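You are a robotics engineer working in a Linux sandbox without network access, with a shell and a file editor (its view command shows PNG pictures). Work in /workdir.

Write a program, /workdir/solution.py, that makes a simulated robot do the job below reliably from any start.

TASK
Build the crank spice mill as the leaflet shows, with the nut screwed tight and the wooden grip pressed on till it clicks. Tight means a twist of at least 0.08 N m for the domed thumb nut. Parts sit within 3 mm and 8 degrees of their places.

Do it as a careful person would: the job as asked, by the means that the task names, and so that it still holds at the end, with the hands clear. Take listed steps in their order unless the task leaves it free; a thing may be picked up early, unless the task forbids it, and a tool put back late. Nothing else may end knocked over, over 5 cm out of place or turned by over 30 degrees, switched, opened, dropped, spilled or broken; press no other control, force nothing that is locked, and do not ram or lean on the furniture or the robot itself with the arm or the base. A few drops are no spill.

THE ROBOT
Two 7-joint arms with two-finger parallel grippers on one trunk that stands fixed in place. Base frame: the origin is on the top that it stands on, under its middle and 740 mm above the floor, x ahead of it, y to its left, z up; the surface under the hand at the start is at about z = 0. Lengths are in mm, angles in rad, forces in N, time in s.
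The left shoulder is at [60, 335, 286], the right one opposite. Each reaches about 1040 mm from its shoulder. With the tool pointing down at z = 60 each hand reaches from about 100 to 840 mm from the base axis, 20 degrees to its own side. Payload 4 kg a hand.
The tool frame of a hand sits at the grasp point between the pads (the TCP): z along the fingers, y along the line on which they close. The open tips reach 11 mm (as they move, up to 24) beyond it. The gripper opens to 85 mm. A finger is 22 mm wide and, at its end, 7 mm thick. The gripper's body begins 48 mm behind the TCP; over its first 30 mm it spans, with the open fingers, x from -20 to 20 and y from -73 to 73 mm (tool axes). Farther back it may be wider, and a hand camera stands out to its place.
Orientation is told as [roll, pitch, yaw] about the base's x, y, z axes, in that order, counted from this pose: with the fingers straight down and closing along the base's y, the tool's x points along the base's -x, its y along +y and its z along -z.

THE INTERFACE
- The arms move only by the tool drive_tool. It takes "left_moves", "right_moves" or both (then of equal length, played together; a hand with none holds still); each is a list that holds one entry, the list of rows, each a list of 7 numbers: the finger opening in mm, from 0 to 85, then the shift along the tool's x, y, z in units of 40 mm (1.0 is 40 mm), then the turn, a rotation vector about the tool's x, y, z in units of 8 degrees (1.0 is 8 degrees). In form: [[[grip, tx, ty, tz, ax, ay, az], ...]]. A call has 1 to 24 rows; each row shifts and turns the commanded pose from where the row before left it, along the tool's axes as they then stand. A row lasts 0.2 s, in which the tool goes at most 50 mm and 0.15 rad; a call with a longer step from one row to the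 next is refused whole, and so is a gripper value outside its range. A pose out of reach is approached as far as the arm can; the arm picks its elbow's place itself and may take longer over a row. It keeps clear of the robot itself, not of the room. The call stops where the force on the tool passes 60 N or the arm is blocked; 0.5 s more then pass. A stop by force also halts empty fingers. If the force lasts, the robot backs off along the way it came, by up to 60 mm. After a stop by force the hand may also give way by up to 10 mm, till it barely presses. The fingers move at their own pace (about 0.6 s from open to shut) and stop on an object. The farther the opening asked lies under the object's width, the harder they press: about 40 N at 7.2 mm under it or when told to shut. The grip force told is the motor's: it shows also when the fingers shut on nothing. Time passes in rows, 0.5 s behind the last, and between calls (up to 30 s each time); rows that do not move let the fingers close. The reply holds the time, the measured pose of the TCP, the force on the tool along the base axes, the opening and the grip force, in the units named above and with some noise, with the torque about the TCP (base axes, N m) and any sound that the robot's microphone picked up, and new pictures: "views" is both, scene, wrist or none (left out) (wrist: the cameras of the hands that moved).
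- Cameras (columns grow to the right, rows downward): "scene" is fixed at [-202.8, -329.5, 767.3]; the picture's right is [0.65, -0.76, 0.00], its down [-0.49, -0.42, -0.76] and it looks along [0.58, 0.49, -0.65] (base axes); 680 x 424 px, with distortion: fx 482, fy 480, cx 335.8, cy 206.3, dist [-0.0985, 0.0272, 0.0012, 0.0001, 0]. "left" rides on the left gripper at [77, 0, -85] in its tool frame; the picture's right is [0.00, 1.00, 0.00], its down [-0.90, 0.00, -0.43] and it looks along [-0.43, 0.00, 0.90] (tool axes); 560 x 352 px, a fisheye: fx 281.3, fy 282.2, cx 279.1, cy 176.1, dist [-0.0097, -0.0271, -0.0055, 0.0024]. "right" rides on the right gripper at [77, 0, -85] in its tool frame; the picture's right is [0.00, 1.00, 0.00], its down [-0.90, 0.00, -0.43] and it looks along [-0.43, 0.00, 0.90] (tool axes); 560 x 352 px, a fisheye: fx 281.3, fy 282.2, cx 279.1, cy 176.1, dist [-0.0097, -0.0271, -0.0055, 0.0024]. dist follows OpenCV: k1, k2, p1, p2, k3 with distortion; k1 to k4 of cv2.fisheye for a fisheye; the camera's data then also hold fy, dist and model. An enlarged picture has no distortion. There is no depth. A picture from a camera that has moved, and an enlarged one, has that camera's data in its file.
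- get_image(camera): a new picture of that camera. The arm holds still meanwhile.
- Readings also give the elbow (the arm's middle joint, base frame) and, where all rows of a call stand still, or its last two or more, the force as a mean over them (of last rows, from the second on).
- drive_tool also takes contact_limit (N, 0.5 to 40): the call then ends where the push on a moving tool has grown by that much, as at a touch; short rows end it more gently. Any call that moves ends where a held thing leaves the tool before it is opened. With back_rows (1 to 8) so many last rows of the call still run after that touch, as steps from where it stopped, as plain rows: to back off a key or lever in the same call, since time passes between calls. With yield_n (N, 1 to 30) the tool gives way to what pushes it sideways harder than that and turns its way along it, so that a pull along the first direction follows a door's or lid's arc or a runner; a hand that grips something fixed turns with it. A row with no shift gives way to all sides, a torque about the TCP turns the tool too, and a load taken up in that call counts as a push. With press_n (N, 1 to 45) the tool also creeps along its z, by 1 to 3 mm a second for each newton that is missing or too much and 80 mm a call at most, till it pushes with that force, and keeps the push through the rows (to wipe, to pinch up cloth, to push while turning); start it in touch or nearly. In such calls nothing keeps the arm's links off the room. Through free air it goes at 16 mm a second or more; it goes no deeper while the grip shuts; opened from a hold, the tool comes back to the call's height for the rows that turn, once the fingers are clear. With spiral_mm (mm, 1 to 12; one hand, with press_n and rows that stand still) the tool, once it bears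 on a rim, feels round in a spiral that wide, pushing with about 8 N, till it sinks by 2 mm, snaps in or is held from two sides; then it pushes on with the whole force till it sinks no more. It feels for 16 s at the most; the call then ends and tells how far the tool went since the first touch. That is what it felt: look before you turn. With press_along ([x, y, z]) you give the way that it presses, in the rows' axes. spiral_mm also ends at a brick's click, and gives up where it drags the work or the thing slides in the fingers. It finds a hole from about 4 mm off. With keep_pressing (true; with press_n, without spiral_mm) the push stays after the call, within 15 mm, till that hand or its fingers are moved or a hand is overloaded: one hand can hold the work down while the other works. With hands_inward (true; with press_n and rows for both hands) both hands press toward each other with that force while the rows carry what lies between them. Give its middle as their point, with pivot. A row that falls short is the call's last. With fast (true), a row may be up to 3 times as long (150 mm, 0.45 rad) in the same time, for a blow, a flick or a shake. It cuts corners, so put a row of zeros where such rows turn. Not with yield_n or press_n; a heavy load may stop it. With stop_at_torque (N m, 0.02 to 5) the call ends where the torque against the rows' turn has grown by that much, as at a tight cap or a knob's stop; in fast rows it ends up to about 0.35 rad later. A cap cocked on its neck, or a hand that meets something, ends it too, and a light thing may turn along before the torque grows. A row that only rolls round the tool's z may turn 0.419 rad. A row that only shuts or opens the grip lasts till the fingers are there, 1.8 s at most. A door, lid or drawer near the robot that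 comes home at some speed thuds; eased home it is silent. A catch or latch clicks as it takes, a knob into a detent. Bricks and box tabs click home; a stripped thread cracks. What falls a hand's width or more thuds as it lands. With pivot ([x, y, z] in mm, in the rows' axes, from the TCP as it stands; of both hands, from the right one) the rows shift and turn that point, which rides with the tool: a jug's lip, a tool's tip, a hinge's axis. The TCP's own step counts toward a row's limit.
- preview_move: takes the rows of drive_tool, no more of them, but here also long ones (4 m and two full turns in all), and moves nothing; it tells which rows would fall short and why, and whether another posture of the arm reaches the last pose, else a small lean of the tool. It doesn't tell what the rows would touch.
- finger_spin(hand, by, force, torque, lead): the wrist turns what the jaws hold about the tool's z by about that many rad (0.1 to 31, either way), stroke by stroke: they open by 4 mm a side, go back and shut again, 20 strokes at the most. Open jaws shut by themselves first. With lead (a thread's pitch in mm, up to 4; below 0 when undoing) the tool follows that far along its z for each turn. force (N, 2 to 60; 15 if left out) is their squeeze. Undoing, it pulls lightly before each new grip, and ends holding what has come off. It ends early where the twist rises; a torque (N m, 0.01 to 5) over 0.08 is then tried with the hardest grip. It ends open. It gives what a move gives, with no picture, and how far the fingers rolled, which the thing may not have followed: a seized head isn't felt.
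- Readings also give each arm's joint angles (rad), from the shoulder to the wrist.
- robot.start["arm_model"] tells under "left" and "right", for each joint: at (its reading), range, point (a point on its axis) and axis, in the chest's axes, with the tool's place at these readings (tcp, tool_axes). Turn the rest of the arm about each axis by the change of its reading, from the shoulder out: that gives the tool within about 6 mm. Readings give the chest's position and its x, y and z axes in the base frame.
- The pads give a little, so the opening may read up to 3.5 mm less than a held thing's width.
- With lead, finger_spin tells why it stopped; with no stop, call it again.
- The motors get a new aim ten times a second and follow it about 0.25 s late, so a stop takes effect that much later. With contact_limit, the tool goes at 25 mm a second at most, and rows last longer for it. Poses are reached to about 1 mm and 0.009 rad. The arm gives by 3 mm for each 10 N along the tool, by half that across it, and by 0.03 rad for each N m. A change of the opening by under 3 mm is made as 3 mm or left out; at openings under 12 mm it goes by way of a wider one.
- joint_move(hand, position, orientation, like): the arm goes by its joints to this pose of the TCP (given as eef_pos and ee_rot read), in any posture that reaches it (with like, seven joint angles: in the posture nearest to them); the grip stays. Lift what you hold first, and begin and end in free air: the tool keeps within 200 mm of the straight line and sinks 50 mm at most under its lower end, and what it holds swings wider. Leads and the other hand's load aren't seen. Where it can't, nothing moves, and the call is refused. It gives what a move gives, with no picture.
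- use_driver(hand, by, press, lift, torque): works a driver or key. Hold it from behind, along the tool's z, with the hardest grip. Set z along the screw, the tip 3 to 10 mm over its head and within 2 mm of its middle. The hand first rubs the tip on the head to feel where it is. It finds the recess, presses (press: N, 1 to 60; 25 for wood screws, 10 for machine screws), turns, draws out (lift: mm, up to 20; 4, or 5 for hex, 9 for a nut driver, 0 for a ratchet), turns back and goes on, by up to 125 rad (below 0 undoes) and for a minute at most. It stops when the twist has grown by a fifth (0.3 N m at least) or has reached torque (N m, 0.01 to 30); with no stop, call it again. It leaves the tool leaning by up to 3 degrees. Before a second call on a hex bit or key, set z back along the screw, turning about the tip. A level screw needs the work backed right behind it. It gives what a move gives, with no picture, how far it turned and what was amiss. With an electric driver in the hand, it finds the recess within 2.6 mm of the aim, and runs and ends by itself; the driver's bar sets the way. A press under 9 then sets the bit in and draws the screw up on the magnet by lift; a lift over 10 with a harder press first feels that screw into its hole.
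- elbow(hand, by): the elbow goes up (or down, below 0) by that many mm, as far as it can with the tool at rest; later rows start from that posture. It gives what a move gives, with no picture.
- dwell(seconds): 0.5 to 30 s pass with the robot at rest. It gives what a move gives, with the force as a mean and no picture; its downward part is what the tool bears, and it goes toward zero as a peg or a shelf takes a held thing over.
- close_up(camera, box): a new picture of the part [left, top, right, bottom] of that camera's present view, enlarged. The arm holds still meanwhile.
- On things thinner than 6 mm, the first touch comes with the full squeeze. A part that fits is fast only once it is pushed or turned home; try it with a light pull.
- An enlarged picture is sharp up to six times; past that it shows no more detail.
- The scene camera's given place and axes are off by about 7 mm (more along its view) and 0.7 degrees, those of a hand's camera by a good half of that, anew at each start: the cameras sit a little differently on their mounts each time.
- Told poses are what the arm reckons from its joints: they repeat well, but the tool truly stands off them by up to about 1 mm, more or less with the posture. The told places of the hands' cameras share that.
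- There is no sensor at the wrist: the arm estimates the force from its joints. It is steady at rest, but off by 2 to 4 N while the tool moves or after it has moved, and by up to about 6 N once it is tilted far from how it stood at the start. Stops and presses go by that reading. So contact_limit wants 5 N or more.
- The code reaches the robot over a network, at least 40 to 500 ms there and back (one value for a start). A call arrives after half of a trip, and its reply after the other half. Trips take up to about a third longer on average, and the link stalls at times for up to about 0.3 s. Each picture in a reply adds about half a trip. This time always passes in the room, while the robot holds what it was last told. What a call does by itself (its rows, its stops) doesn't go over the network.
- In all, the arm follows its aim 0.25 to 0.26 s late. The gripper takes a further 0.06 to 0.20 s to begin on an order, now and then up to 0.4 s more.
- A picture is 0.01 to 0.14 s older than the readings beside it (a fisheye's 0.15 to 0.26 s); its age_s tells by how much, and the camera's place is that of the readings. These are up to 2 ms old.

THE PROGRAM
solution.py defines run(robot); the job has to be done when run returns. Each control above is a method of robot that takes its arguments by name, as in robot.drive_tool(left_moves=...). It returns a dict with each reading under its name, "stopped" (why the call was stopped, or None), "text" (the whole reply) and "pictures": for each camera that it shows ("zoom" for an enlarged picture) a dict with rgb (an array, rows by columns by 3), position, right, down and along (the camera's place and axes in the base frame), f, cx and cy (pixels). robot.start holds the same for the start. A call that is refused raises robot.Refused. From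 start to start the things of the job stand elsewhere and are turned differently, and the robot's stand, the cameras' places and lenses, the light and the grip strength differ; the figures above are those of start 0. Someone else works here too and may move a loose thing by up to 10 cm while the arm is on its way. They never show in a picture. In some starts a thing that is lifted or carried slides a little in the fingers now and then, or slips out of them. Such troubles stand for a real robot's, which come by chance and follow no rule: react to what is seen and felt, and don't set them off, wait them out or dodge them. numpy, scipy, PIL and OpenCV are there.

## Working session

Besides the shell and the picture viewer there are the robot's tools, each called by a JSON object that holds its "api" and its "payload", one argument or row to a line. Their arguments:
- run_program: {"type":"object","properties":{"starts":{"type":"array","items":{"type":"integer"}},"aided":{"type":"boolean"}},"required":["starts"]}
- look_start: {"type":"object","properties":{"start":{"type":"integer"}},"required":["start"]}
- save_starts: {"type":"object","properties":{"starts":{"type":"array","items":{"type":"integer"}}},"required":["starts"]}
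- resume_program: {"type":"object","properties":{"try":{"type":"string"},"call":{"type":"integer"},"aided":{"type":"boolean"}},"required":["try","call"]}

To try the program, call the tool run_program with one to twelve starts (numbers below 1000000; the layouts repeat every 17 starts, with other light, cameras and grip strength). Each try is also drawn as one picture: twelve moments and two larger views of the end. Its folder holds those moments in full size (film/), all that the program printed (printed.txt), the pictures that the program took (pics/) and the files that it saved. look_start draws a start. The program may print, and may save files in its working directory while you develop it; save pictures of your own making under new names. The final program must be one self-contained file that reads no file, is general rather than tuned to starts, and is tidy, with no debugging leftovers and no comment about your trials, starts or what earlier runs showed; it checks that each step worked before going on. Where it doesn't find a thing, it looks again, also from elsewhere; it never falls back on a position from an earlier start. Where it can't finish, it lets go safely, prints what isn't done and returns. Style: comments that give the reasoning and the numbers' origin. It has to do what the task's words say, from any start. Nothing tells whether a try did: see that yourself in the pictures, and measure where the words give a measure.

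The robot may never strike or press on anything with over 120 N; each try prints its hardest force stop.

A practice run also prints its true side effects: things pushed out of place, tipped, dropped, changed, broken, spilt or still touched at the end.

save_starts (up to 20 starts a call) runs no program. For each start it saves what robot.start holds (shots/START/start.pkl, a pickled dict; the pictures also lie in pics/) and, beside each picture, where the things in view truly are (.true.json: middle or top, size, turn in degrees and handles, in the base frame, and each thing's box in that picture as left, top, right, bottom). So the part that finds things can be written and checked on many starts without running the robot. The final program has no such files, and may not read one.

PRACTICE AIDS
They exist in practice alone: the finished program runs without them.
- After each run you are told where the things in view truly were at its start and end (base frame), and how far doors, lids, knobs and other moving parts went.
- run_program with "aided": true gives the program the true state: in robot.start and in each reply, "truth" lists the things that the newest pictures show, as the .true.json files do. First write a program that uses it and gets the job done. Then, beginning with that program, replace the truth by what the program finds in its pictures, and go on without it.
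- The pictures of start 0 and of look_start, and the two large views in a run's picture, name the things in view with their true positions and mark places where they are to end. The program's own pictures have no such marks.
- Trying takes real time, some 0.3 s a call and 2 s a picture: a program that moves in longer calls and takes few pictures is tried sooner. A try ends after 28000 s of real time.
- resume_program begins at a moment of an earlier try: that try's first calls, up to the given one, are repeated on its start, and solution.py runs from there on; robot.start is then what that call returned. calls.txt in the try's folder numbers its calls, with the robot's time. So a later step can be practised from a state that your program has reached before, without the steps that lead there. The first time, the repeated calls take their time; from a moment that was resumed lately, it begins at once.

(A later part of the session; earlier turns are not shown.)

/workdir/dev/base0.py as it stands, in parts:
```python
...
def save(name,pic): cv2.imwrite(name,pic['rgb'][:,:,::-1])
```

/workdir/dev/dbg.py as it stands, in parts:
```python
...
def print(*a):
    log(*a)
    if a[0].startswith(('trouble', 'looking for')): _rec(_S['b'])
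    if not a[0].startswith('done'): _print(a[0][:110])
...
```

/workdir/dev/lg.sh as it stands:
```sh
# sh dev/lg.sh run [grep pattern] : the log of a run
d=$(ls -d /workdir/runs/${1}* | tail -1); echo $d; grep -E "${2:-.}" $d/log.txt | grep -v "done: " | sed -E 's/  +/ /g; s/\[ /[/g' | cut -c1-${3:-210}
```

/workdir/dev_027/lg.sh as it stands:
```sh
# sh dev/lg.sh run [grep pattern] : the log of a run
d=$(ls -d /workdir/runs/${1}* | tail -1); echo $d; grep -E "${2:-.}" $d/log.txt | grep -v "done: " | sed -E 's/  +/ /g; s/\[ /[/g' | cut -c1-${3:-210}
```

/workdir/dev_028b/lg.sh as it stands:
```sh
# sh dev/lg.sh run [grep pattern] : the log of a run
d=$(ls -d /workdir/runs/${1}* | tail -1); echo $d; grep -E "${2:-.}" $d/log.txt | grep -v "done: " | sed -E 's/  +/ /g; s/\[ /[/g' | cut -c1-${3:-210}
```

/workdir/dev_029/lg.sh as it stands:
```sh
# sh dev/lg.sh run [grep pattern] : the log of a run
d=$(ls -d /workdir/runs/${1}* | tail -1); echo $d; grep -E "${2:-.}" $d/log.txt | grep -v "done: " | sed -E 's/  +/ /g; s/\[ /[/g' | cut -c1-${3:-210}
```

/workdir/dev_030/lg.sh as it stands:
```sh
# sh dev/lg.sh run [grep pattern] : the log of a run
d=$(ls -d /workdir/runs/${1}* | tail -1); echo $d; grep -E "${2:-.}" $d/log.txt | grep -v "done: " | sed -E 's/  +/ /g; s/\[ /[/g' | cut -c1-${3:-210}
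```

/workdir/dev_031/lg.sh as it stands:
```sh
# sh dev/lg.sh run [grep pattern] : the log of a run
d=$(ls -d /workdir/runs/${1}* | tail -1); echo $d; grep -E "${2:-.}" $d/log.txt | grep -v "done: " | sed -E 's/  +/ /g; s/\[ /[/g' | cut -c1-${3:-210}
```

View /workdir/runs/037_start108/film.png

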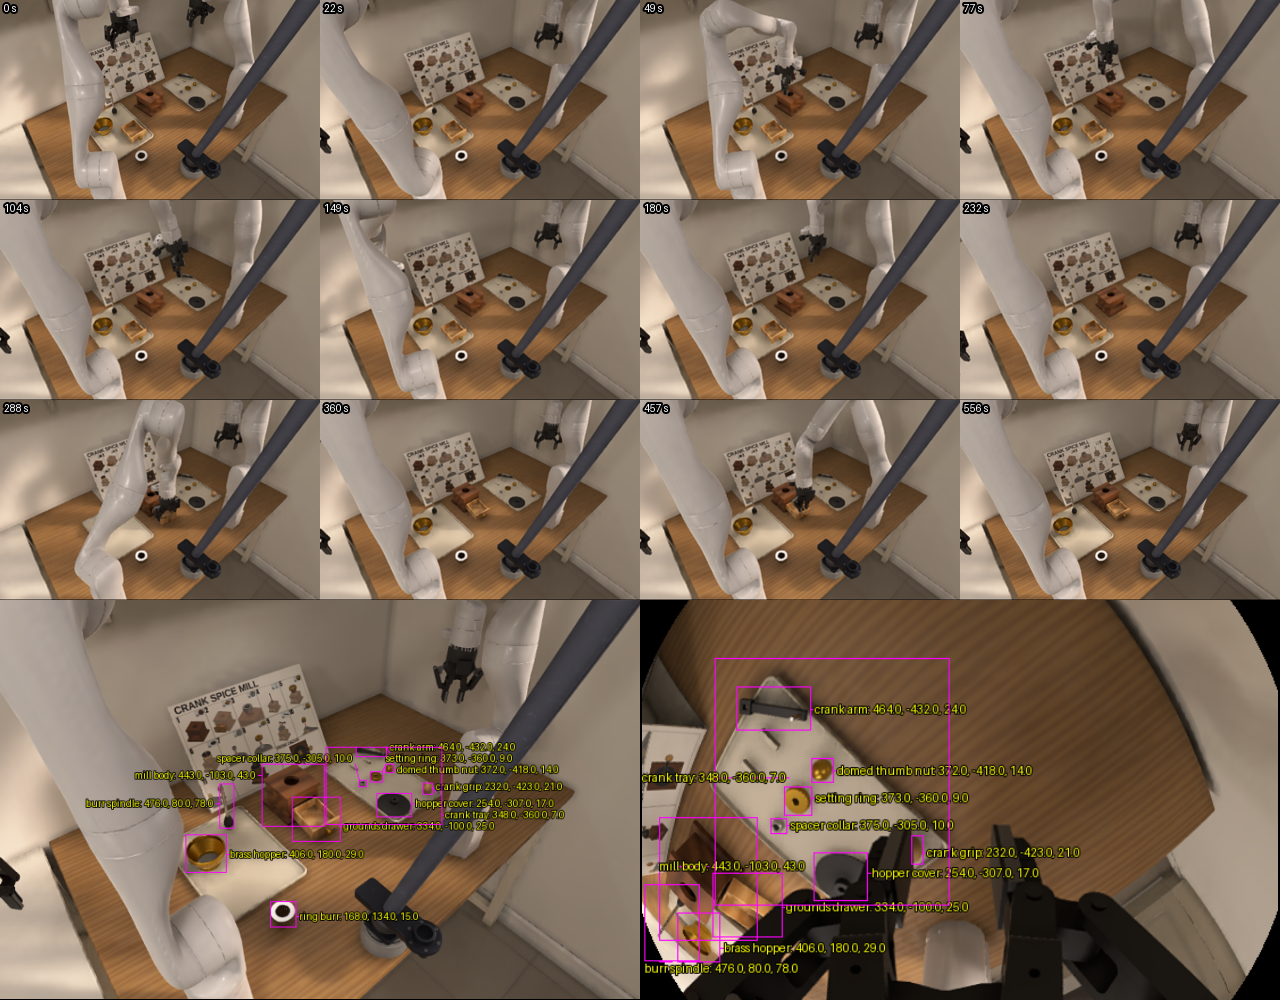

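```bash
cd /workdir; ls runs/037_start108 runs/037_start108/film; ls runs/037_start108/pics | wc -l; cat dev/ov.py; sed -n 130,152p runs/037_start108/calls.txt | cut -c1-260; cat dev/p7_parts.py
```

```text
runs/037_start108:
D.pkl
F.pkl
calls.txt
film
film.png
log.txt
pics
printed.txt
solution.py
state0.pkl
state1.pkl
state2.pkl
state3.pkl
state4.pkl
state5.pkl
state6.pkl
state7.pkl

runs/037_start108/film:
00_0s.png
01_22s.png
02_49s.png
03_77s.png
04_104s.png
05_149s.png
06_180s.png
07_232s.png
08_288s.png
09_360s.png
10_457s.png
11_556s.png
142
"""python3 dev/ov.py run cols size view_no... -> /tmp/a.png ; green = best fit, red = start"""
exec(open('/workdir/dev/off.py').read())
run=sorted(glob.glob(f'/workdir/runs/{sys.argv[1]}*'))[-1]
D=pickle.load(open(run+'/D.pkl','rb')); F=pickle.load(open(run+'/F.pkl','rb')); ALL=SHAPES|dict(TIP=TIP,CRANK_END=CRANK_END)
ims=[]; nos=[]
for a in sys.argv[4:]:
    nos+=list(range(int(a.split('-')[0]),int(a.split('-')[1])+1)) if '-' in a else [int(a)]
for i in nos:
    d=D[i]; arms={s:FakeArm(s) for s in('left','right')}; v=thaw(d,arms); v.arm.mount=d['mount']
    im=np.uint8(255*(v.rgb[:,:,::-1]/255.)**.7).copy(); f=F.get(i); t=f"{i} {d['tag']}"
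    if f and not os.environ.get('RAW'):
        overlay(v,ALL[f['name']],f['frame'],[(ALL[n],p) for n,p in f['others']],im=im); t+=f" {f['name']} {f['share']:.2f}"
    cv2.putText(im,t,(4,22),0,.7,(0,0,255),2); ims.append(im)
mont(ims,'/tmp/a.png',int(sys.argv[2]),int(sys.argv[3]))
130 270.9 s drive_tool
131 271.8 s drive_tool
132 273.5 s drive_tool
133 273.5 s close_up
134 275.1 s drive_tool
135 278.6 s drive_tool
136 279.8 s elbow
137 279.9 s close_up
138 282.0 s drive_tool
139 282.0 s close_up
140 283.4 s drive_tool
141 284.4 s drive_tool
142 285.3 s drive_tool
143 286.3 s drive_tool
144 287.2 s drive_tool
145 288.2 s drive_tool
146 293.5 s drive_tool
147 296.1 s drive_tool
148 297.2 s drive_tool
149 298.2 s drive_tool
150 299.9 s drive_tool
151 304.4 s drive_tool
152 307.6 s drive_tool
# ======================================================================================
# The things on the bench. All sizes were measured in enlarged pictures. A thing's frame
# stands in the middle of its foot, with z up.
# ======================================================================================

def square(half, low, high):
    return Box((-half, half), (-half, half), (low, high))


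def rod(radius, low, high, chamfer=0.0):
    top = [(radius, high - chamfer), (radius - chamfer, high)] if chamfer else [(radius, high)]
    return Lathe([(0, low), (radius, low), *top, (0, high)])


def washer(radius, height):
    """A part that slides on the 8 mm shaft: a 9 mm hole and chamfers of 1 mm."""
    return Lathe([(4.5, 1), (5.5, 0), (radius - 1, 0), (radius, 1), (radius, height - 1),
                  (radius - 1, height), (5.5, height), (4.5, height - 1)])


def tray(width, rim, rests=()):
    """Of a tray only the rim and the rests show edges; its walls slope into its floor."""
    bars = [Box((-width / 2, width / 2), (side * 150, side * 147), (rim - 1.5, rim))
            for side in (-1, 1)]
    bars += [Box((side * width / 2, side * (width / 2 - 3)), (-150, 150), (rim - 1.5, rim))
             for side in (-1, 1)]
    blocks = [Box((x - 3.5, x + 3.5), (85, 116), (TRAY_FLOOR, 12.5)) for x in rests]
    return Shape(bars + blocks, spacing=8.0, grain=0.8)


TRAY_FLOOR = 4.0
TRAYS = ("burr tray", "crank tray")
FURNITURE = (*TRAYS, "leaflet")
SPINDLE_TOP = 146.6
PIN = np.array([78.0, 0.0, 24.0])  # the tip of the crank's pin
CRANK_PIN = Placed(Lathe([(0, 5.7), (3, 5.7), (3, 22), (1.9, 24), (0, 24)]), [PIN[0], 0, 0])
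SPINDLE_END = [square(2.95, 125.5, 135.8), rod(2.5, 135.8, SPINDLE_TOP, 1)]
KNOB = Lathe([(0, 7.6), (3.7, 7.6), (3.7, 16), (6, 16), (7.8, 18), (7.8, 24), (6, 26), (0, 26)])
KNOB_WIDTH, KNOB_MIDDLE = 15.6, np.array([0.0, -21.0, 20.0])  # in the drawer's frame
SHAPES = {
    # The drawer's mouth is on the body's -y side.
    "body": Shape([square(62, 0, 12), square(50, 12, 76), square(54, 76, 86)],
                  [rod(20.4, 76, 86), Box((-40, 40), (-50, 40), (12, 47.4)), square(40, 47.4, 76)],
                  spacing=3.0),
    # The drawer's frame stands at the back face of its front plate; it slides in along y.
    "drawer": Shape([Box((-39, 39), (0, 86), (0, 31.4)), Box((-43.8, 43.8), (-7.6, 0), (0, 38.8)),
                     Placed(KNOB, [0, 0, 20], turn([np.pi / 2, 0, 0]))],
                    [Box((-35.2, 35.2), (0, 82), (4, 31.4))], spacing=3.0, grain=0.3),
    "ring burr": Shape([Lathe([(15, 0), (19.8, 0), (19.8, 18), (26, 18), (26, 29.2), (25.2, 30),
                               (15.8, 30), (15, 29.2)])]),
    "spindle": Shape([rod(3, 0, 10), Lathe([(0, 10), (13.3, 10), (13.3, 18), (5.5, 39), (0, 39)]),
                      rod(4, 39, 125.5, 1), *SPINDLE_END]),
    "hopper": Shape([Lathe([(27, 0), (29.8, 0), (29.8, 11.5), (46, 39.5), (46, 49.2), (45.2, 50),
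                            (43.7, 50), (43.7, 40), (27, 12)])], spacing=3.0),
    "cover": Shape([Lathe([(4.5, 0), (42, 0), (42, 6), (46, 6), (46, 8), (12, 14.2), (12, 25.2),
                           (11.2, 26), (5.3, 26), (4.5, 25.2)])], spacing=3.0),
    "collar": Shape([washer(9, 12)], spacing=1.0),
    "setting ring": Shape([washer(17.6, 10)], spacing=1.5, grain=0.25),
    # The crank's frame stands under its eye, with x toward the pin.
    "crank": Shape([square(8.9, 0, 8), Box((8.9, 85.8), (-5.8, 5.8), (0.3, 5.7)), CRANK_PIN],
                   [square(3.4, 0, 8)], spacing=1.5, grain=0.2),
    "nut": Shape([Lathe([(0, 0), (11.6, 0), (11.6, 11.5), (11.1, 12.5), (9, 17.3), (5, 20),
                         (0, 20)])], spacing=1.0, grain=0.25),
    "grip": Shape([Lathe([(0, 0), (8.8, 0), (13, 8.4), (14, 19.4), (13.1, 26.4), (8, 32),
                          (0, 33)])], spacing=1.5, grain=0.25),
    "burr tray": tray(230, 16),
    "crank tray": tray(200, 13, rests=(-19.5, 34.5)),
    # The leaflet's frame stands under the middle of its lower edge; it leans back along y.
    "leaflet": Shape([Placed(Box((-210, 210), (0, 3), (0, 297)), [0, 0, 0], turn([-0.47, 0, 0]))],
                     spacing=10.0, grain=1.5),
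}
# Two details that are measured by themselves, from close up.
TIP = Shape([rod(4, 100, 125.5, 1), *SPINDLE_END], spacing=0.6)
CRANK_END = Shape([Box((50, 85.8), (-5.8, 5.8), (0.3, 5.7)), CRANK_PIN], spacing=0.7)

# After what turn about its z a thing looks the same again. Those left out are round.
PERIODS = {"body": np.pi / 2, "drawer": 2 * np.pi, "crank": 2 * np.pi, "burr tray": np.pi,
           "crank tray": np.pi, "leaflet": np.pi}

# By what angle a turned part leans when it has toppled over, from the slope of its outline.
TOPPLED = {"ring burr": 1.5, "spindle": 1.655, "hopper": 1.18, "collar": 1.57,
           "setting ring": 1.57, "nut": 1.57, "grip": 1.48}

# Green less blue, in tones, as the least and the most. Steel measures 0.03 to 0.26, pale
# wood 0.29 to 0.45 and brass 0.40 to 0.83; the rest is room for the light's colour.
STEEL, WOOD, BRASS = (-0.15, 0.29), (0.22, 0.56), (0.33, 1.2)
HUES = {"drawer": WOOD, "grip": WOOD, "hopper": BRASS, "setting ring": BRASS, "nut": BRASS,
        "ring burr": STEEL, "cover": STEEL, "collar": STEEL, "crank": STEEL}
# Green itself, in tones. The crank measures 4.2 to 4.8, and a tray 4.9 to 5.6. The collar
# measures 4.9 to 5.3, and the spindle's socket, which is of its size, 4.0 to 4.5.
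SHADES = {"crank": (0, 5.0), "collar": (4.6, 6)}
```

```bash
cd /workdir; OMP_NUM_THREADS=1 python3 dev/ov.py 037_start108 3 520 44-49 2>&1 | tail -2; cp /tmp/a.png /tmp/a1.png;  python3 - <<'EOF'
from PIL import Image
im=Image.open('/workdir/runs/037_start108/film/08_288s.png'); print(im.size); w,h=im.size
im.crop((int(w*.3),int(h*.3),int(w*.75),int(h*.8))).resize((900,620)).save('/tmp/b1.png')
EOF
```

```text
(640, 400)
```

View /tmp/a1.png

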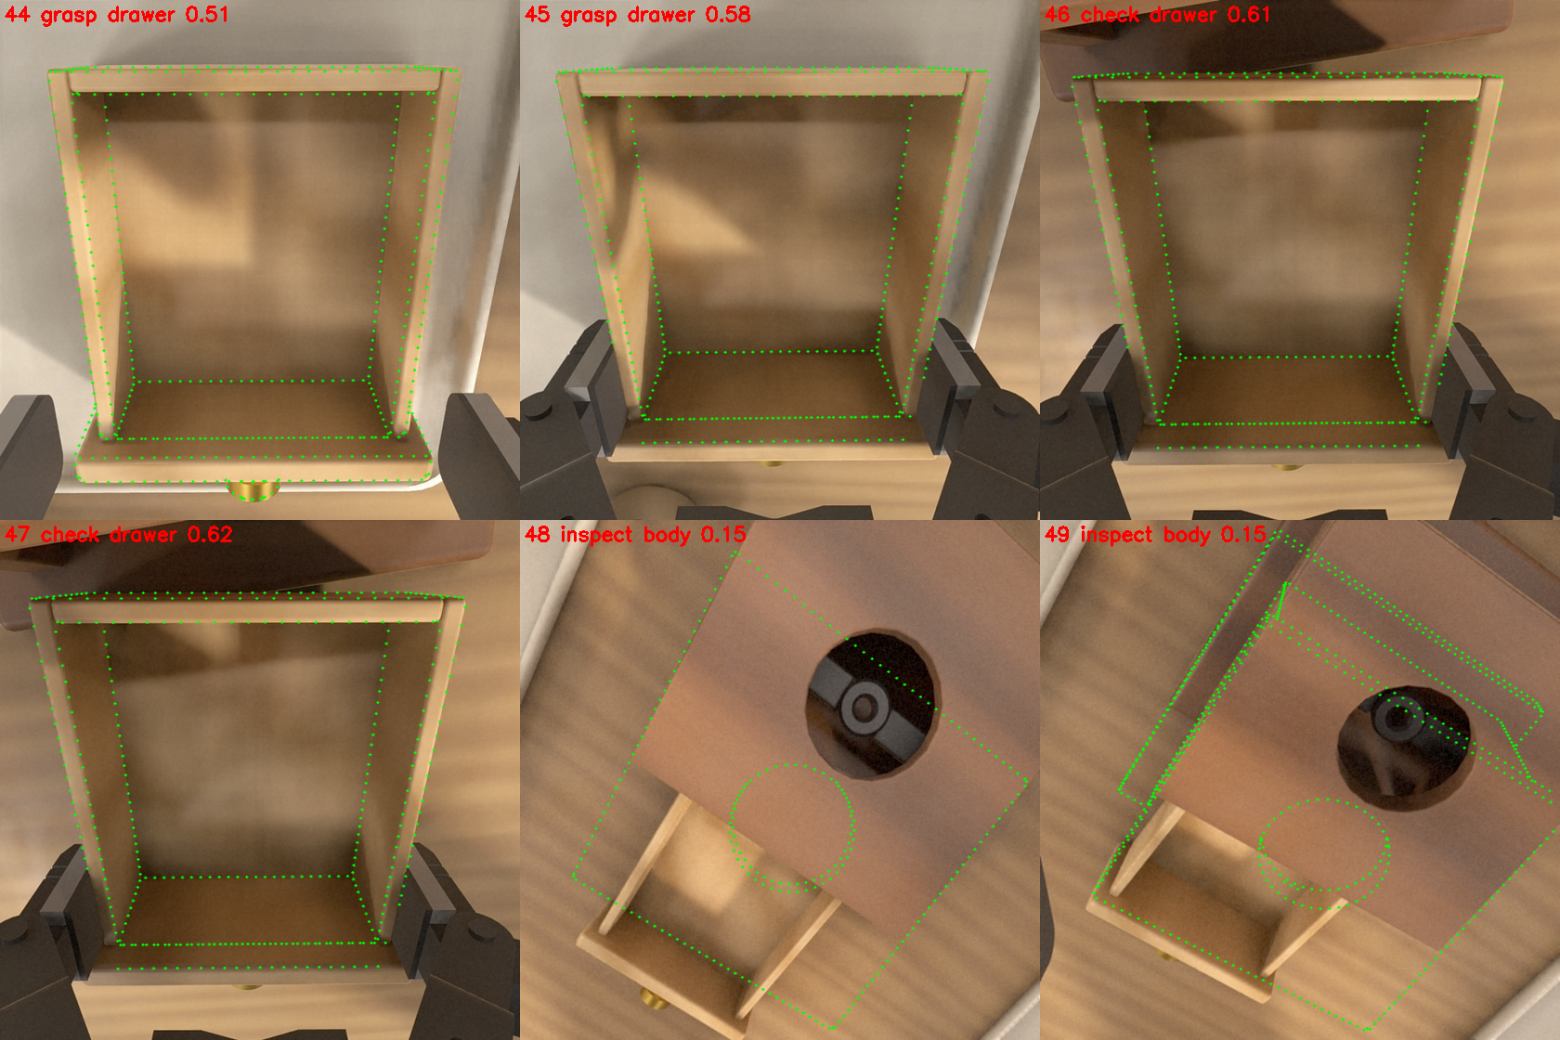

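View /tmp/b1.png

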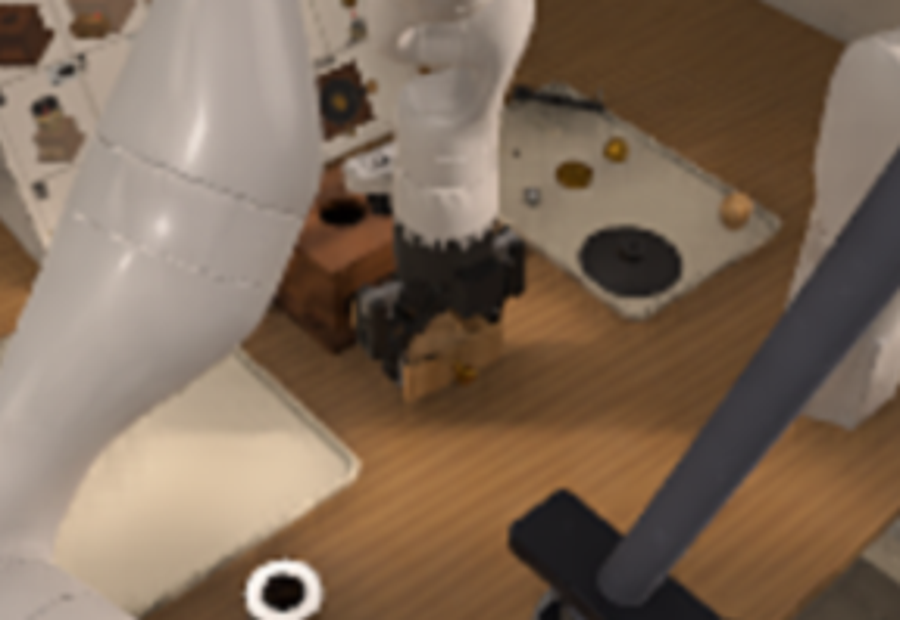

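```bash
cd /workdir; cat > solution.py <<'EOF'
import numpy as np
def run(robot):
    def show(tag):
        r = robot.get_image(camera="left")
        t = r['truth']['things'] if isinstance(r['truth'], dict) else r['truth']
        for x in t:
            if x['name'] in ('grounds drawer', 'mill body'): print(tag, {k: v for k, v in x.items() if k not in ('box',)})
    s = robot.start
    print(s['left_eef_pos'], s['left_ee_rot'], s['left_grip_width'], s['left_force'])
    show('before')
    robot.close_up(camera='left', box=[150, 0, 410, 200])
EOF
```

```text
(no output)
```

{"api": "resume_program", "payload": {
  "try": "037_start108",
  "call": 145,
  "aided": true
}}

```text
start 108: the program ran to its end; ended at 288 s after 2 calls; force stops 0; side effects: sm drawer is still touched; picture: runs/038_start108/film.png
truly, at the start (base frame, mm): mill body middle [407.0, -102.0, 43.0], turned -171.0 degrees; grounds drawer middle [296.0, 80.0, 24.0], turned -90.0 degrees; ring burr middle [168.0, 134.0, 15.0], turned 50.0 degrees; burr spindle middle [476.0, 80.0, 78.0], turned -90.0 degrees; brass hopper middle [406.0, 180.0, 29.0], turned -90.0 degrees; hopper cover middle [254.0, -307.0, 17.0], turned -19.0 degrees; spacer collar middle [375.0, -305.0, 10.0], turned -91.0 degrees; setting ring middle [373.0, -360.0, 9.0], turned -91.0 degrees; crank arm middle [464.0, -432.0, 24.0], turned -147.0 degrees; domed thumb nut middle [372.0, -418.0, 14.0], turned -91.0 degrees; crank grip middle [232.0, -423.0, 21.0], turned 135.0 degrees; leaflet middle [646.0, -123.0, 133.0], turned -91.0 degrees; crank tray middle [348.0, -360.0, 7.0], turned -91.0 degrees; burr tray middle [376.0, 130.0, 8.0], turned -90.0 degrees
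truly, at the end (base frame, mm): mill body middle [400.0, -103.0, 43.0], turned -90.0 degrees; grounds drawer middle [283.0, -97.0, 35.0], turned -99.0 degrees; ring burr middle [168.0, 134.0, 15.0], turned 50.0 degrees; burr spindle middle [476.0, 80.0, 78.0], turned -90.0 degrees; brass hopper middle [406.0, 180.0, 29.0], turned -90.0 degrees; hopper cover middle [254.0, -307.0, 17.0], turned -19.0 degrees; spacer collar middle [375.0, -305.0, 10.0], turned -91.0 degrees; setting ring middle [373.0, -360.0, 9.0], turned -91.0 degrees; crank arm middle [464.0, -432.0, 24.0], turned -147.0 degrees; domed thumb nut middle [372.0, -418.0, 14.0], turned -91.0 degrees; crank grip middle [232.0, -423.0, 21.0], turned 135.0 degrees; burr tray middle [376.0, 130.0, 8.0], turned -90.0 degrees; crank tray middle [348.0, -360.0, 7.0], turned -91.0 degrees; leaflet middle [646.0, -123.0, 133.0], turned -91.0 degrees
[266.1, -94.5, 35.6] [0.007, 0.002, 2.992] 78.0 [-0.2, -1.4, -3.3]
before {'name': 'mill body', 'centre': [400.0, -103.0, 43.0], 'size': [125.0, 125.0, 86.0], 'yaw': -90.0, 'tilt': 0, 'foot_top_z': [0.0, 86.0]}
before {'name': 'grounds drawer', 'centre': [283.0, -97.0, 35.0], 'size': [88.0, 112.0, 39.0], 'yaw': -99.0, 'tilt': 1, 'foot_top_z': [14.0, 55.0]}
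```

```bash
cd /workdir; grep -h "check drawer" runs/0[23]*/log.txt | grep TRUE | sed -E 's/.*check drawer//; s/  +/ /g' | awk 'NR%2==0' | cut -c1-110 | head -60; echo; grep -h -B1 "release drawer" runs/0[23]*/log.txt | grep lower | sed -E 's/.*lower//; s/  +/ /g' | awk '{print $1}' | sort | uniq -c; grep -h "\] drawer [0-9-]" runs/03*/log.txt | awk '{printf "%.0f ", $5}'
```

```text
 0.55 TRUE d[-0.3 -0.6 0.8] yaw -89 tilt 0
 0.37 SLID [-0.4 -3.6 -3. ][-4.4 -0.1 0.3] TRUE d[ 0. -0.3 -11.3] yaw -89 tilt 0
 0.58 TRUE d[-0.7 -0.1 -0. ] yaw -83 tilt 0
 0.42 SLID [-0.4 -0. 0.8][-0.3 0.7 -0.2] TRUE d[ 0.1 0.4 -6. ] yaw -179 tilt 3
 0.56 TRUE d[0.6 0.5 0.4] yaw -90 tilt 0
 0.5 TRUE d[-0.9 -0.5 -0.3] yaw -90 tilt 0
 0.62 TRUE d[-0.9 0.5 -0.5] yaw -91 tilt 0
 0.59 TRUE d[-1. -0.4 1.1] yaw -91 tilt 0
 0.65 TRUE d[-0.4 0.4 0. ] yaw -180 tilt 0
 0.63 TRUE d[ 0.2 0. -0.4] yaw -90 tilt 0
 0.38 TRUE d[-0.5 -0. -0.4] yaw -90 tilt 0
 0.34 TRUE d[-0.4 -0.3 -0.6] yaw -83 tilt 0
 0.64 TRUE d[0.2 1.5 0.4] yaw -88 tilt 1
 0.66 TRUE d[-0.8 -0. -0.8] yaw -150 tilt 0
 0.6 TRUE d[-0.3 -0.4 0.1] yaw -150 tilt 0
 0.62 TRUE d[-0.8 -0.3 0.2] yaw -150 tilt 0
 0.62 TRUE d[-0.9 0.3 -0.3] yaw -150 tilt 0
 0.63 TRUE d[-0.3 -0.3 0.7] yaw -150 tilt 0
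 0.65 TRUE d[-1.1 1. -0.9] yaw -150 tilt 0
 0.64 TRUE d[-0.5 1.2 -0.3] yaw -149 tilt 0
 0.62 TRUE d[-0.3 -1.3 0.1] yaw -150 tilt 0
 0.62 TRUE d[ 0.7 -0.3 0.7] yaw -150 tilt 1
 0.66 SLID [-0. 1.1 -5.8][ 3.2 -0.1 -0.1] TRUE d[-0.8 -1. 0.7] yaw -150 tilt 3
 0.69 TRUE d[-0.3 0.6 -0.3] yaw 90 tilt 0
 0.41 TRUE d[0.4 0.2 0.3] yaw -90 tilt 0
 0.64 TRUE d[ 0.1 -0.7 0.2] yaw -89 tilt 1
 0.58 TRUE d[ 0. 0.2 -1. ] yaw 151 tilt 0
 0.61 TRUE d[-1.2 -0.9 -0.1] yaw -89 tilt 0
 0.63 TRUE d[-0.1 -0.3 -0.4] yaw -99 tilt 0
 0.55 SLID [ 0.1 -0.7 -0.4][-4. -0.3 0. ] TRUE d[-0.8 -0.5 -0.6] yaw -99 tilt 4
 0.65 TRUE d[-0.5 -0. 0.1] yaw -81 tilt 0
 0.63 TRUE d[ 0.1 -0.8 0. ] yaw -150 tilt 0
 0.67 TRUE d[-1.1 -0.4 0.3] yaw -82 tilt 0
 0.62 TRUE d[-0.4 0.7 0.1] yaw -99 tilt 0
 0.63 SLID [ 0.1 0.7 -3.2][ 1.7 -0.5 0.1] TRUE d[-0.6 0.5 0.1] yaw -180 tilt 2
 0.64 TRUE d[-0.4 -0.2 0.5] yaw -98 tilt 0
 0.62 TRUE d[-1.1 0.5 -0.5] yaw -98 tilt 1
 0.46 SLID [ -0.1 0.8 -17.1][ 4. 0.1 -0. ] TRUE d[-0.2 -0.9 0.4] yaw -98 tilt 1
 0.55 TRUE d[-0.2 0.5 0.6] yaw -99 tilt 0
 0.58 TRUE d[ 0. -0.4 -0.1] yaw 180 tilt 1
 0.66 TRUE d[-0.2 0.5 0.2] yaw -82 tilt 0
 0.54 TRUE d[0.2 1.2 0.5] yaw -81 tilt 0
 0.61 TRUE d[-0.2 0. 0. ] yaw -82 tilt 0
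 0.57 TRUE d[-0.5 -0.3 0.2] yaw -98 tilt 0
 0.62 TRUE d[ 0.3 -0.4 -0.3] yaw -99 tilt 1
 0.65 TRUE d[ 0.2 -0.5 0.8] yaw -99 tilt 0
 0.59 SLID [ 0.1 0.7 -3.4][ 2. -0.4 0.1] TRUE d[-0.5 0.6 -0.4] yaw 180 tilt 2
 0.62 SLID [ 0.1 -0.3 0.8][ 0.3 0. -0.2] TRUE d[-0.3 -0.3 -0.5] yaw -98 tilt 0
 0.54 TRUE d[-1. -0.3 0.9] yaw -98 tilt 0
 0.62 TRUE d[ 0.2 -0. 0.2] yaw -81 tilt 1
 0.57 TRUE d[ 0.1 -0.8 -0.5] yaw -99 tilt 0
 0.6 TRUE d[0.7 0.6 0.4] yaw -180 tilt 0
 0.63 TRUE d[ 0.2 -0.4 1.1] yaw -99 tilt 0
 0.59 TRUE d[-0.1 0.2 0.1] yaw -98 tilt 0
 0.53 SLID [0.8 0.3 0.3][ 0.1 -1.1 0.6] TRUE d[-0.8 0.2 -0.2] yaw -150 tilt 0
 0.67 TRUE d[ 0.4 -0.4 0. ] yaw -82 tilt 1
 0.64 TRUE d[0.2 0.1 0.5] yaw -99 tilt 1
 0.66 TRUE d[-0.6 0.5 0.2] yaw -99 tilt 0
 0.62 TRUE d[-0.8 0.1 -0.9] yaw -81 tilt 0
 0.64 SLID [-0. -0.3 -0.5][-1.8 0. -0. ] TRUE d[-0.2 0.4 0.3] yaw -99 tilt 2

     77 False
     30 True
44 0 42 -0 42 -1 42 -1 42 -1 42 -1 42 -1 42 -2 43 0 42 2 1 -1 44 -1 45 1 43 -1 43 -2 43 1 43 -0 42 -0 43 -0 42 0 43 -0 42 -0 42 -0 42 -1 44 0 43 -1 43 -0 69 69 69 69 70 
```

```bash
cd /workdir; sh dev/lg.sh 037_start103 . 330 | grep -B6 -A6 "trouble" | cut -c1-420; sh dev/lg.sh 037_start105 . 200 | grep -A26 "STEP 3"
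```

```text
[207 v86 501s] mount left [-1.2 -1.6 -3.1][-0.1 -0.1 0.2]
[207 v86 501s] mount right [-3.2 -1.5 -5.1][-0.2 -0.1 -0.3]
[207 v86 501s] STEP 1 real 521s
[213 v88 511s] inspect right body True [0.59 0.47] [352.6 -101.4 0. ][0. 0. 39.9] 
[221 v89 533s] mouth False [352.6 -101.4 0. ][0. 0. -50.1]
[227 v89 557s] SHORT right [3.1 -1. 1.6 2. 1.1 1.4 0.1] model [0.8 0.4 0. 2. -0. 0.8 1.1] goal [272. -0.1 131.1][180. 0. 129.9] [1. 0.4 0. 2. 0. 0.8 1.3] time: 557.3 | right hand out of reach, approached as far as the arm can: row 17 (row 17: joint 1 at its end (1 is at the shoulder); short by 19.0 mm and 0.07 rad) | right joint
[227 v89 557s] trouble: the right hand fell 73 mm and 0.31 rad short (out of reach)
[227 v89 557s] at arrived < go < go < cross < travel < face < look < shows_mouth < <genexpr> < stand_body < attempt [('left', '[297.9 560.7 244.6][180. 0. 43.7]', 85.3), ('right', '[324.1 -48.6 145.3][179.7 -0.4 112. ]', 85.3)]
[231 v89 573s] swung right [-0.8 0.1 0. 1.8 0. 1.3 0. ]
[237 v91 583s] inspect right body True [0.68 0.51] [352.7 -101.5 0. ][0. 0. 40.] 
[243 v92 601s] mouth False [352.7 -101.5 0. ][0. 0. -50.]
[250 v93 625s] mouth False [352.7 -101.5 0. ][0. 0. -140.]
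[253 v94 635s] mouth True [352.7 -101.5 0. ][0. 0. 40.]
[194 v55 385s] STEP 3 real 399s
[199 v57 407s] inspect left ring burr True [0.79 0.62] [247.1 155.2 4. ][0. 0. 0.] 
[199 v57 407s] grasp ring burr left cost 0.25 [249.3 155.8 46.9][180. 14.3 15. ] open 67 strain 0.0
[212 v59 429s] held ring burr w 50.8 [0.64] [246.7 154.8 4.8][0. 0.3 -0. ] J [-0.8 0.6 -0.4 2.3 0.7 0.6 0.1] 
[215 v60 434s] check ring burr 0.65 
[216 v61 434s] entry [0.57] [400.6 -130.3 0. ][0. 0. -91.1] 
[222 v61 443s] lower True [401. -130.5 85.6][-0. 0.1 -60.1] F [0.5 -1.2 -0.6]
[223 v61 444s] lower True [400.9 -130.3 85.5][-0. 0.1 -60.1] F [0.6 -1.3 -1.1]
[224 v61 446s] lower True [400.7 -130.4 85.3][-0. 0.1 -60.1] F [0.6 -1.5 -1.4]
[225 v61 447s] trouble: the ring burr catches 17.3 mm over its seat
[225 v61 447s] at sink < put_on < stack < attempt [('left', '[403.2 -132.4 138.9][180. 14.3 -45.1]', 50.0), ('right', '[297.6 -559.4 247. ][180. -0.1 -43.9]', 85.2)]
[225 v61 447s] load ring burr [401.3 -130.8 96. ][0. -0.1 -60.1] 
[233 v63 464s] inspect right body True [0.63 0.52] [400.7 -130.2 0. ][0. 0. -90.6] 
[239 v64 481s] check ring burr 0.65 
[240 v65 481s] entry [0.56] [400.3 -129.8 0. ][0. 0. -91.] 
[247 v65 491s] lower True [400.2 -130.3 84.9][-0.3 -0.2 -59.9] F [0.2 -0.4 -0.6]
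[248 v65 492s] lower True [400.4 -130.5 85. ][-0.3 -0.2 -59.8] F [0.3 0.1 -1.4]
[249 v65 493s] lower True [400.2 -130.4 84.9][-0.3 -0.2 -59.8] F [0.3 0.1 -1.1]
[250 v65 494s] trouble: the ring burr catches 16.9 mm over its seat
[250 v65 494s] at sink < put_on < stack < attempt [('left', '[402.8 -131.8 138.9][179.6 14.2 -44.9]', 50.0), ('right', '[297.5 -559.4 246.8][-179.8 -0.3 -44. ]', 85.2)]
[250 v65 494s] load ring burr [400.7 -130.5 96. ][-0.3 -0.2 -59.8] 
[254 v66 504s] check ring burr 0.67 
[256 v66 509s] lower False [269.5 -99.6 -0.2][-0.1 -0.1 149.8] F [-0.3 -0.4 -1.6]
[256 v66 509s] release ring burr [269.5 -99.6 -0.2][-0.1 -0.1 149.8] J [-1.1 0.7 0.2 1.9 -0.7 0.5 -1.5]
[266 v68 530s] inspect right body True [0.62 0.54] [400.7 -130. 0. ][0. 0. -90.7] 
[270 v70 544s] inspect right ring burr True [0.73 0.67] [269.1 -99.9 0. ][0. 0. 149.8] 
[270 v70 544s] grasp ring burr right cost 0.0 [269.1 -99.9 40.8][180. 0. -30.2] open 67 strain 0.0
```

```bash
cd /workdir; sh dev/lg.sh 037_start103 . 170 | head -42; grep -l "ring burr catches" runs/0[23]*/log.txt; for r in 100 102 104; do sh dev/lg.sh 037_start$r . 200 | grep -B3 -A5 -E "not where|trouble" | head -24; done
```

```text
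/workdir/runs/037_start103
[0 v0 0s] STEP 0 real 0s
[5 v1 14s] swung left [0.7 0.1 -0.1 1.9 0. 1.1 -0. ]
[6 v1 22s] swung right [-0.7 0.1 0.1 1.9 -0. 1.1 0. ]
[71 v36 160s] inspect right crank False [0.18 0.18 0.14] [179.8 -449.1 -2.1][-80.5 -2.2 93. ] 
[71 v36 160s] the crank is not where it was
[71 v36 160s] seek crank
[71 v36 160s] round crank [177.06 -374.45 0. ] 
[81 v41 187s] inspect right crank False [0.16 0.16 0.12] [179.5 -450. -1. ][23.8 -0.4 94. ] 
[87 v44 199s] inspect right crank False [0.1 0.11 0.14] [171.1 -327.2 -1.7][9.8 -0.9 -85.1] 
[87 v44 199s] round crank [200. -430.5 0. ] 
[97 v49 226s] inspect right crank False [0.12 0.13 0.22] [172.1 -349.3 10.2][97.3 1.6 94.9] 
[103 v52 240s] inspect right crank False [0.12 0.12 0.16] [170.2 -308.3 11.6][-140.5 -1.2 -84.8] 
[103 v52 240s] round crank [60. -280.5 0. ] 
[113 v57 269s] inspect right crank False [0.1 0.09 0.09] [84.4 -200.9 25.8][-86.1 14.6 -110. ] 
[113 v57 269s] round crank [200. -220.5 0. ] 
[131 v62 327s] inspect right crank False [0.15 0.16 0.1 ] [187.5 -440.6 15.7][-99.8 27.4 108.9] 
[137 v65 339s] inspect right crank False [0.12 0.11 0.13] [190.9 -392.2 39.8][128.4 27.8 108.4] 
[137 v65 339s] round crank [40. -550.5 0. ] 
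[156 v70 390s] inspect right crank False [0.12 0.14 0.09] [259.1 -457.6 3.8][-108.5 -22.5 -168.8] 
[165 v73 408s] inspect right crank False [0.17 0.19 0.11] [198.5 -463.6 -7.6][-141.5 -8.5 1.3] 
[165 v73 408s] round crank [380. -500.5 0. ] 
[182 v78 446s] inspect right crank False [0.15 0.15 0.16] [160.5 -346.8 -4.3][92.7 -1. 90.8] 
[191 v81 463s] inspect right crank False [0.14 0.17 0.13] [177.6 -394.1 13.6][140.5 -3.9 90.9] 
[191 v81 463s] round crank [440. -330.5 0. ] 
[207 v86 501s] inspect right crank True [0.58 0.42 0.76] [453.1 -253.5 12.7][2.7 5.1 -96.5] 
[207 v86 501s] body [352.5 -101.5 0. ][0. 0. 40.]
[207 v86 501s] leaflet [544.4 -130.4 0. ][0. 0. -88.1]
[207 v86 501s] burr tray [342.2 159.5 0. ][0. 0. -97.4]
[207 v86 501s] crank tray [323. -352.9 0. ][0. 0. -85.8]
[207 v86 501s] drawer [225.3 123.5 4. ][0. 0. -97.5]
[207 v86 501s] hopper [379.7 205.1 4. ][0. 0. 0.]
[207 v86 501s] cover [240.8 -328.5 4. ][0. 0. 0.]
[207 v86 501s] spindle [433.7 96. 5. ][0. 0. 0.]
[207 v86 501s] ring burr [266.1 237.5 4. ][0. 0. 0.]
[207 v86 501s] setting ring [347.8 -351.2 4. ][0. 0. 0.]
[207 v86 501s] nut [352.5 -408.5 4. ][0. 0. 0.]
[207 v86 501s] grip [222.7 -412.4 4. ][0. 0. 0.]
[207 v86 501s] collar [344. -295.8 4. ][0. 0. 0.]
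[207 v86 501s] crank [453.1 -253.5 12.7][2.7 5.1 -96.5]
[207 v86 501s] mount left [-1.2 -1.6 -3.1][-0.1 -0.1 0.2]
[207 v86 501s] mount right [-3.2 -1.5 -5.1][-0.2 -0.1 -0.3]
runs/027_start5/log.txt
runs/029_start41/log.txt
runs/030_start58/log.txt
runs/037_start105/log.txt
[618 v116 1337s] inspect left body True [0.56 0.52] [399.6 86.7 0. ][0. 0. -89.2] 
[626 v118 1357s] crank [0.58 0.52] [397.9 89. 176.4][-1.4 2.7 93.7] 
[636 v120 1385s] inspect left grip False [0.55 0.11] [180.1 -113.1 0. ][0. 0. 0.] 
[636 v120 1385s] the grip is not where it was
[636 v120 1385s] seek grip
[636 v120 1385s] round grip [179.54 -112.78 0. ] 
[648 v124 1413s] inspect right grip True [0.51 0.49] [102.6 -108.5 0. ][0. 0. 0.] 
[648 v124 1413s] grasp grip left cost 0.0 [102.6 -108.5 33.2][180. 0. 180.] open 42.8 strain 0.0
[669 v126 1453s] held grip w 27.6 [0.63] [102.4 -108.2 0.1][-0.1 1.1 -0.1] J [-1.4 0.7 0.1 1.9 -0.2 0.6 -1.5] 
[642 v124 1515s] held nut w 23.9 [0.73] [403. 174.4 187.3][0.5 0.7 0.4] J [-0.5 0.3 -0.2 1.9 0. 1. -0.1] 
[646 v124 1521s] release nut [402.5 175.6 186.6][-0. -0.1 4.4] J [-0.6 0.3 -0.2 1.9 0.1 1. -0. ]
[652 v126 1534s] crank [0.51 0.66] [403.7 176. 178.3][2.8 8.1 -95.6] 
[652 v126 1534s] trouble: the crank points -4 degrees aside
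[652 v126 1534s] at point_crank < attempt [('left', '[410.6 137.7 264.4][180. 0. 10.7]', 85.1), ('right', '[389.8 -311.4 245.2][179.9 0.1 3.3]', 66.7)]
[656 v128 1541s] inspect left body True [0.57 0.57] [402.6 175.9 0. ][0. 0. -91.8] 
[660 v130 1550s] crank [0.59 0.64] [403.6 176. 178.3][3. 7.7 -95.4] 
[660 v130 1550s] grasp nut left cost 0.0 [402.6 175.4 212.1][180. 0. -26.1] open 38.3 strain 0.0
[668 v132 1563s] held nut w 23.9 [0.74] [402.7 174.9 186.7][-0.9 -1.6 -0. ] J [-0.5 0.3 -0.1 1.9 0. 1. -0.1] 
[474 v102 897s] crank [0.6 0.61] [371.8 -101.8 180.9][-0.2 9.1 90.1] 
[480 v104 913s] inspect right nut True [0.55 0.64] [401.9 -393.3 4. ][0. 0. 0.] 
[480 v104 913s] grasp nut right cost 0.0 [401.9 -393.3 29.5][-180. 0. -120.] open 38.3 strain 0.0
[482 v105 916s] trouble: the nut is not where it was measured
[482 v105 916s] at glance < grasp < pick < fetch < put_on < screw_nut_on < attempt [('left', '[295.4 557. 243.4][179.8 -0.2 44.5]', 18.5), ('right', '[399.2 -394.2 56.4][179.9 0. -120.4]', 38.9)]
[488 v107 928s] inspect right body True [0.46 0.42] [372.5 -102. 0. ][0. 0. -84.1] 
[492 v109 936s] crank [0.6 0.62] [371.7 -101.7 180.8][-0.4 9.1 90.1] 
[497 v111 949s] inspect right nut False [0.05 0.04] [402.4 -393.5 4. ][0. 0. 0.] 
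[497 v111 949s] the nut is not where it was
[497 v111 949s] seek nut
[497 v111 949s] round nut [401.94 -393.27 0. ] 
[505 v115 962s] inspect right nut True [0.58 0.63] [486.5 -397.7 4. ][0. 0. 0.] 
[505 v115 962s] grasp nut right cost 0.0 [486.5 -397.7 29.5][180. 0. -90.] open 30.3 strain 0.0
[514 v117 976s] held nut w 24.1 [0.7] [487.1 -397.5 3.8][1.4 -0.3 -0.1] J [0.1 0.7 0.4 1.9 -0.5 0.6 -0.9] 
```

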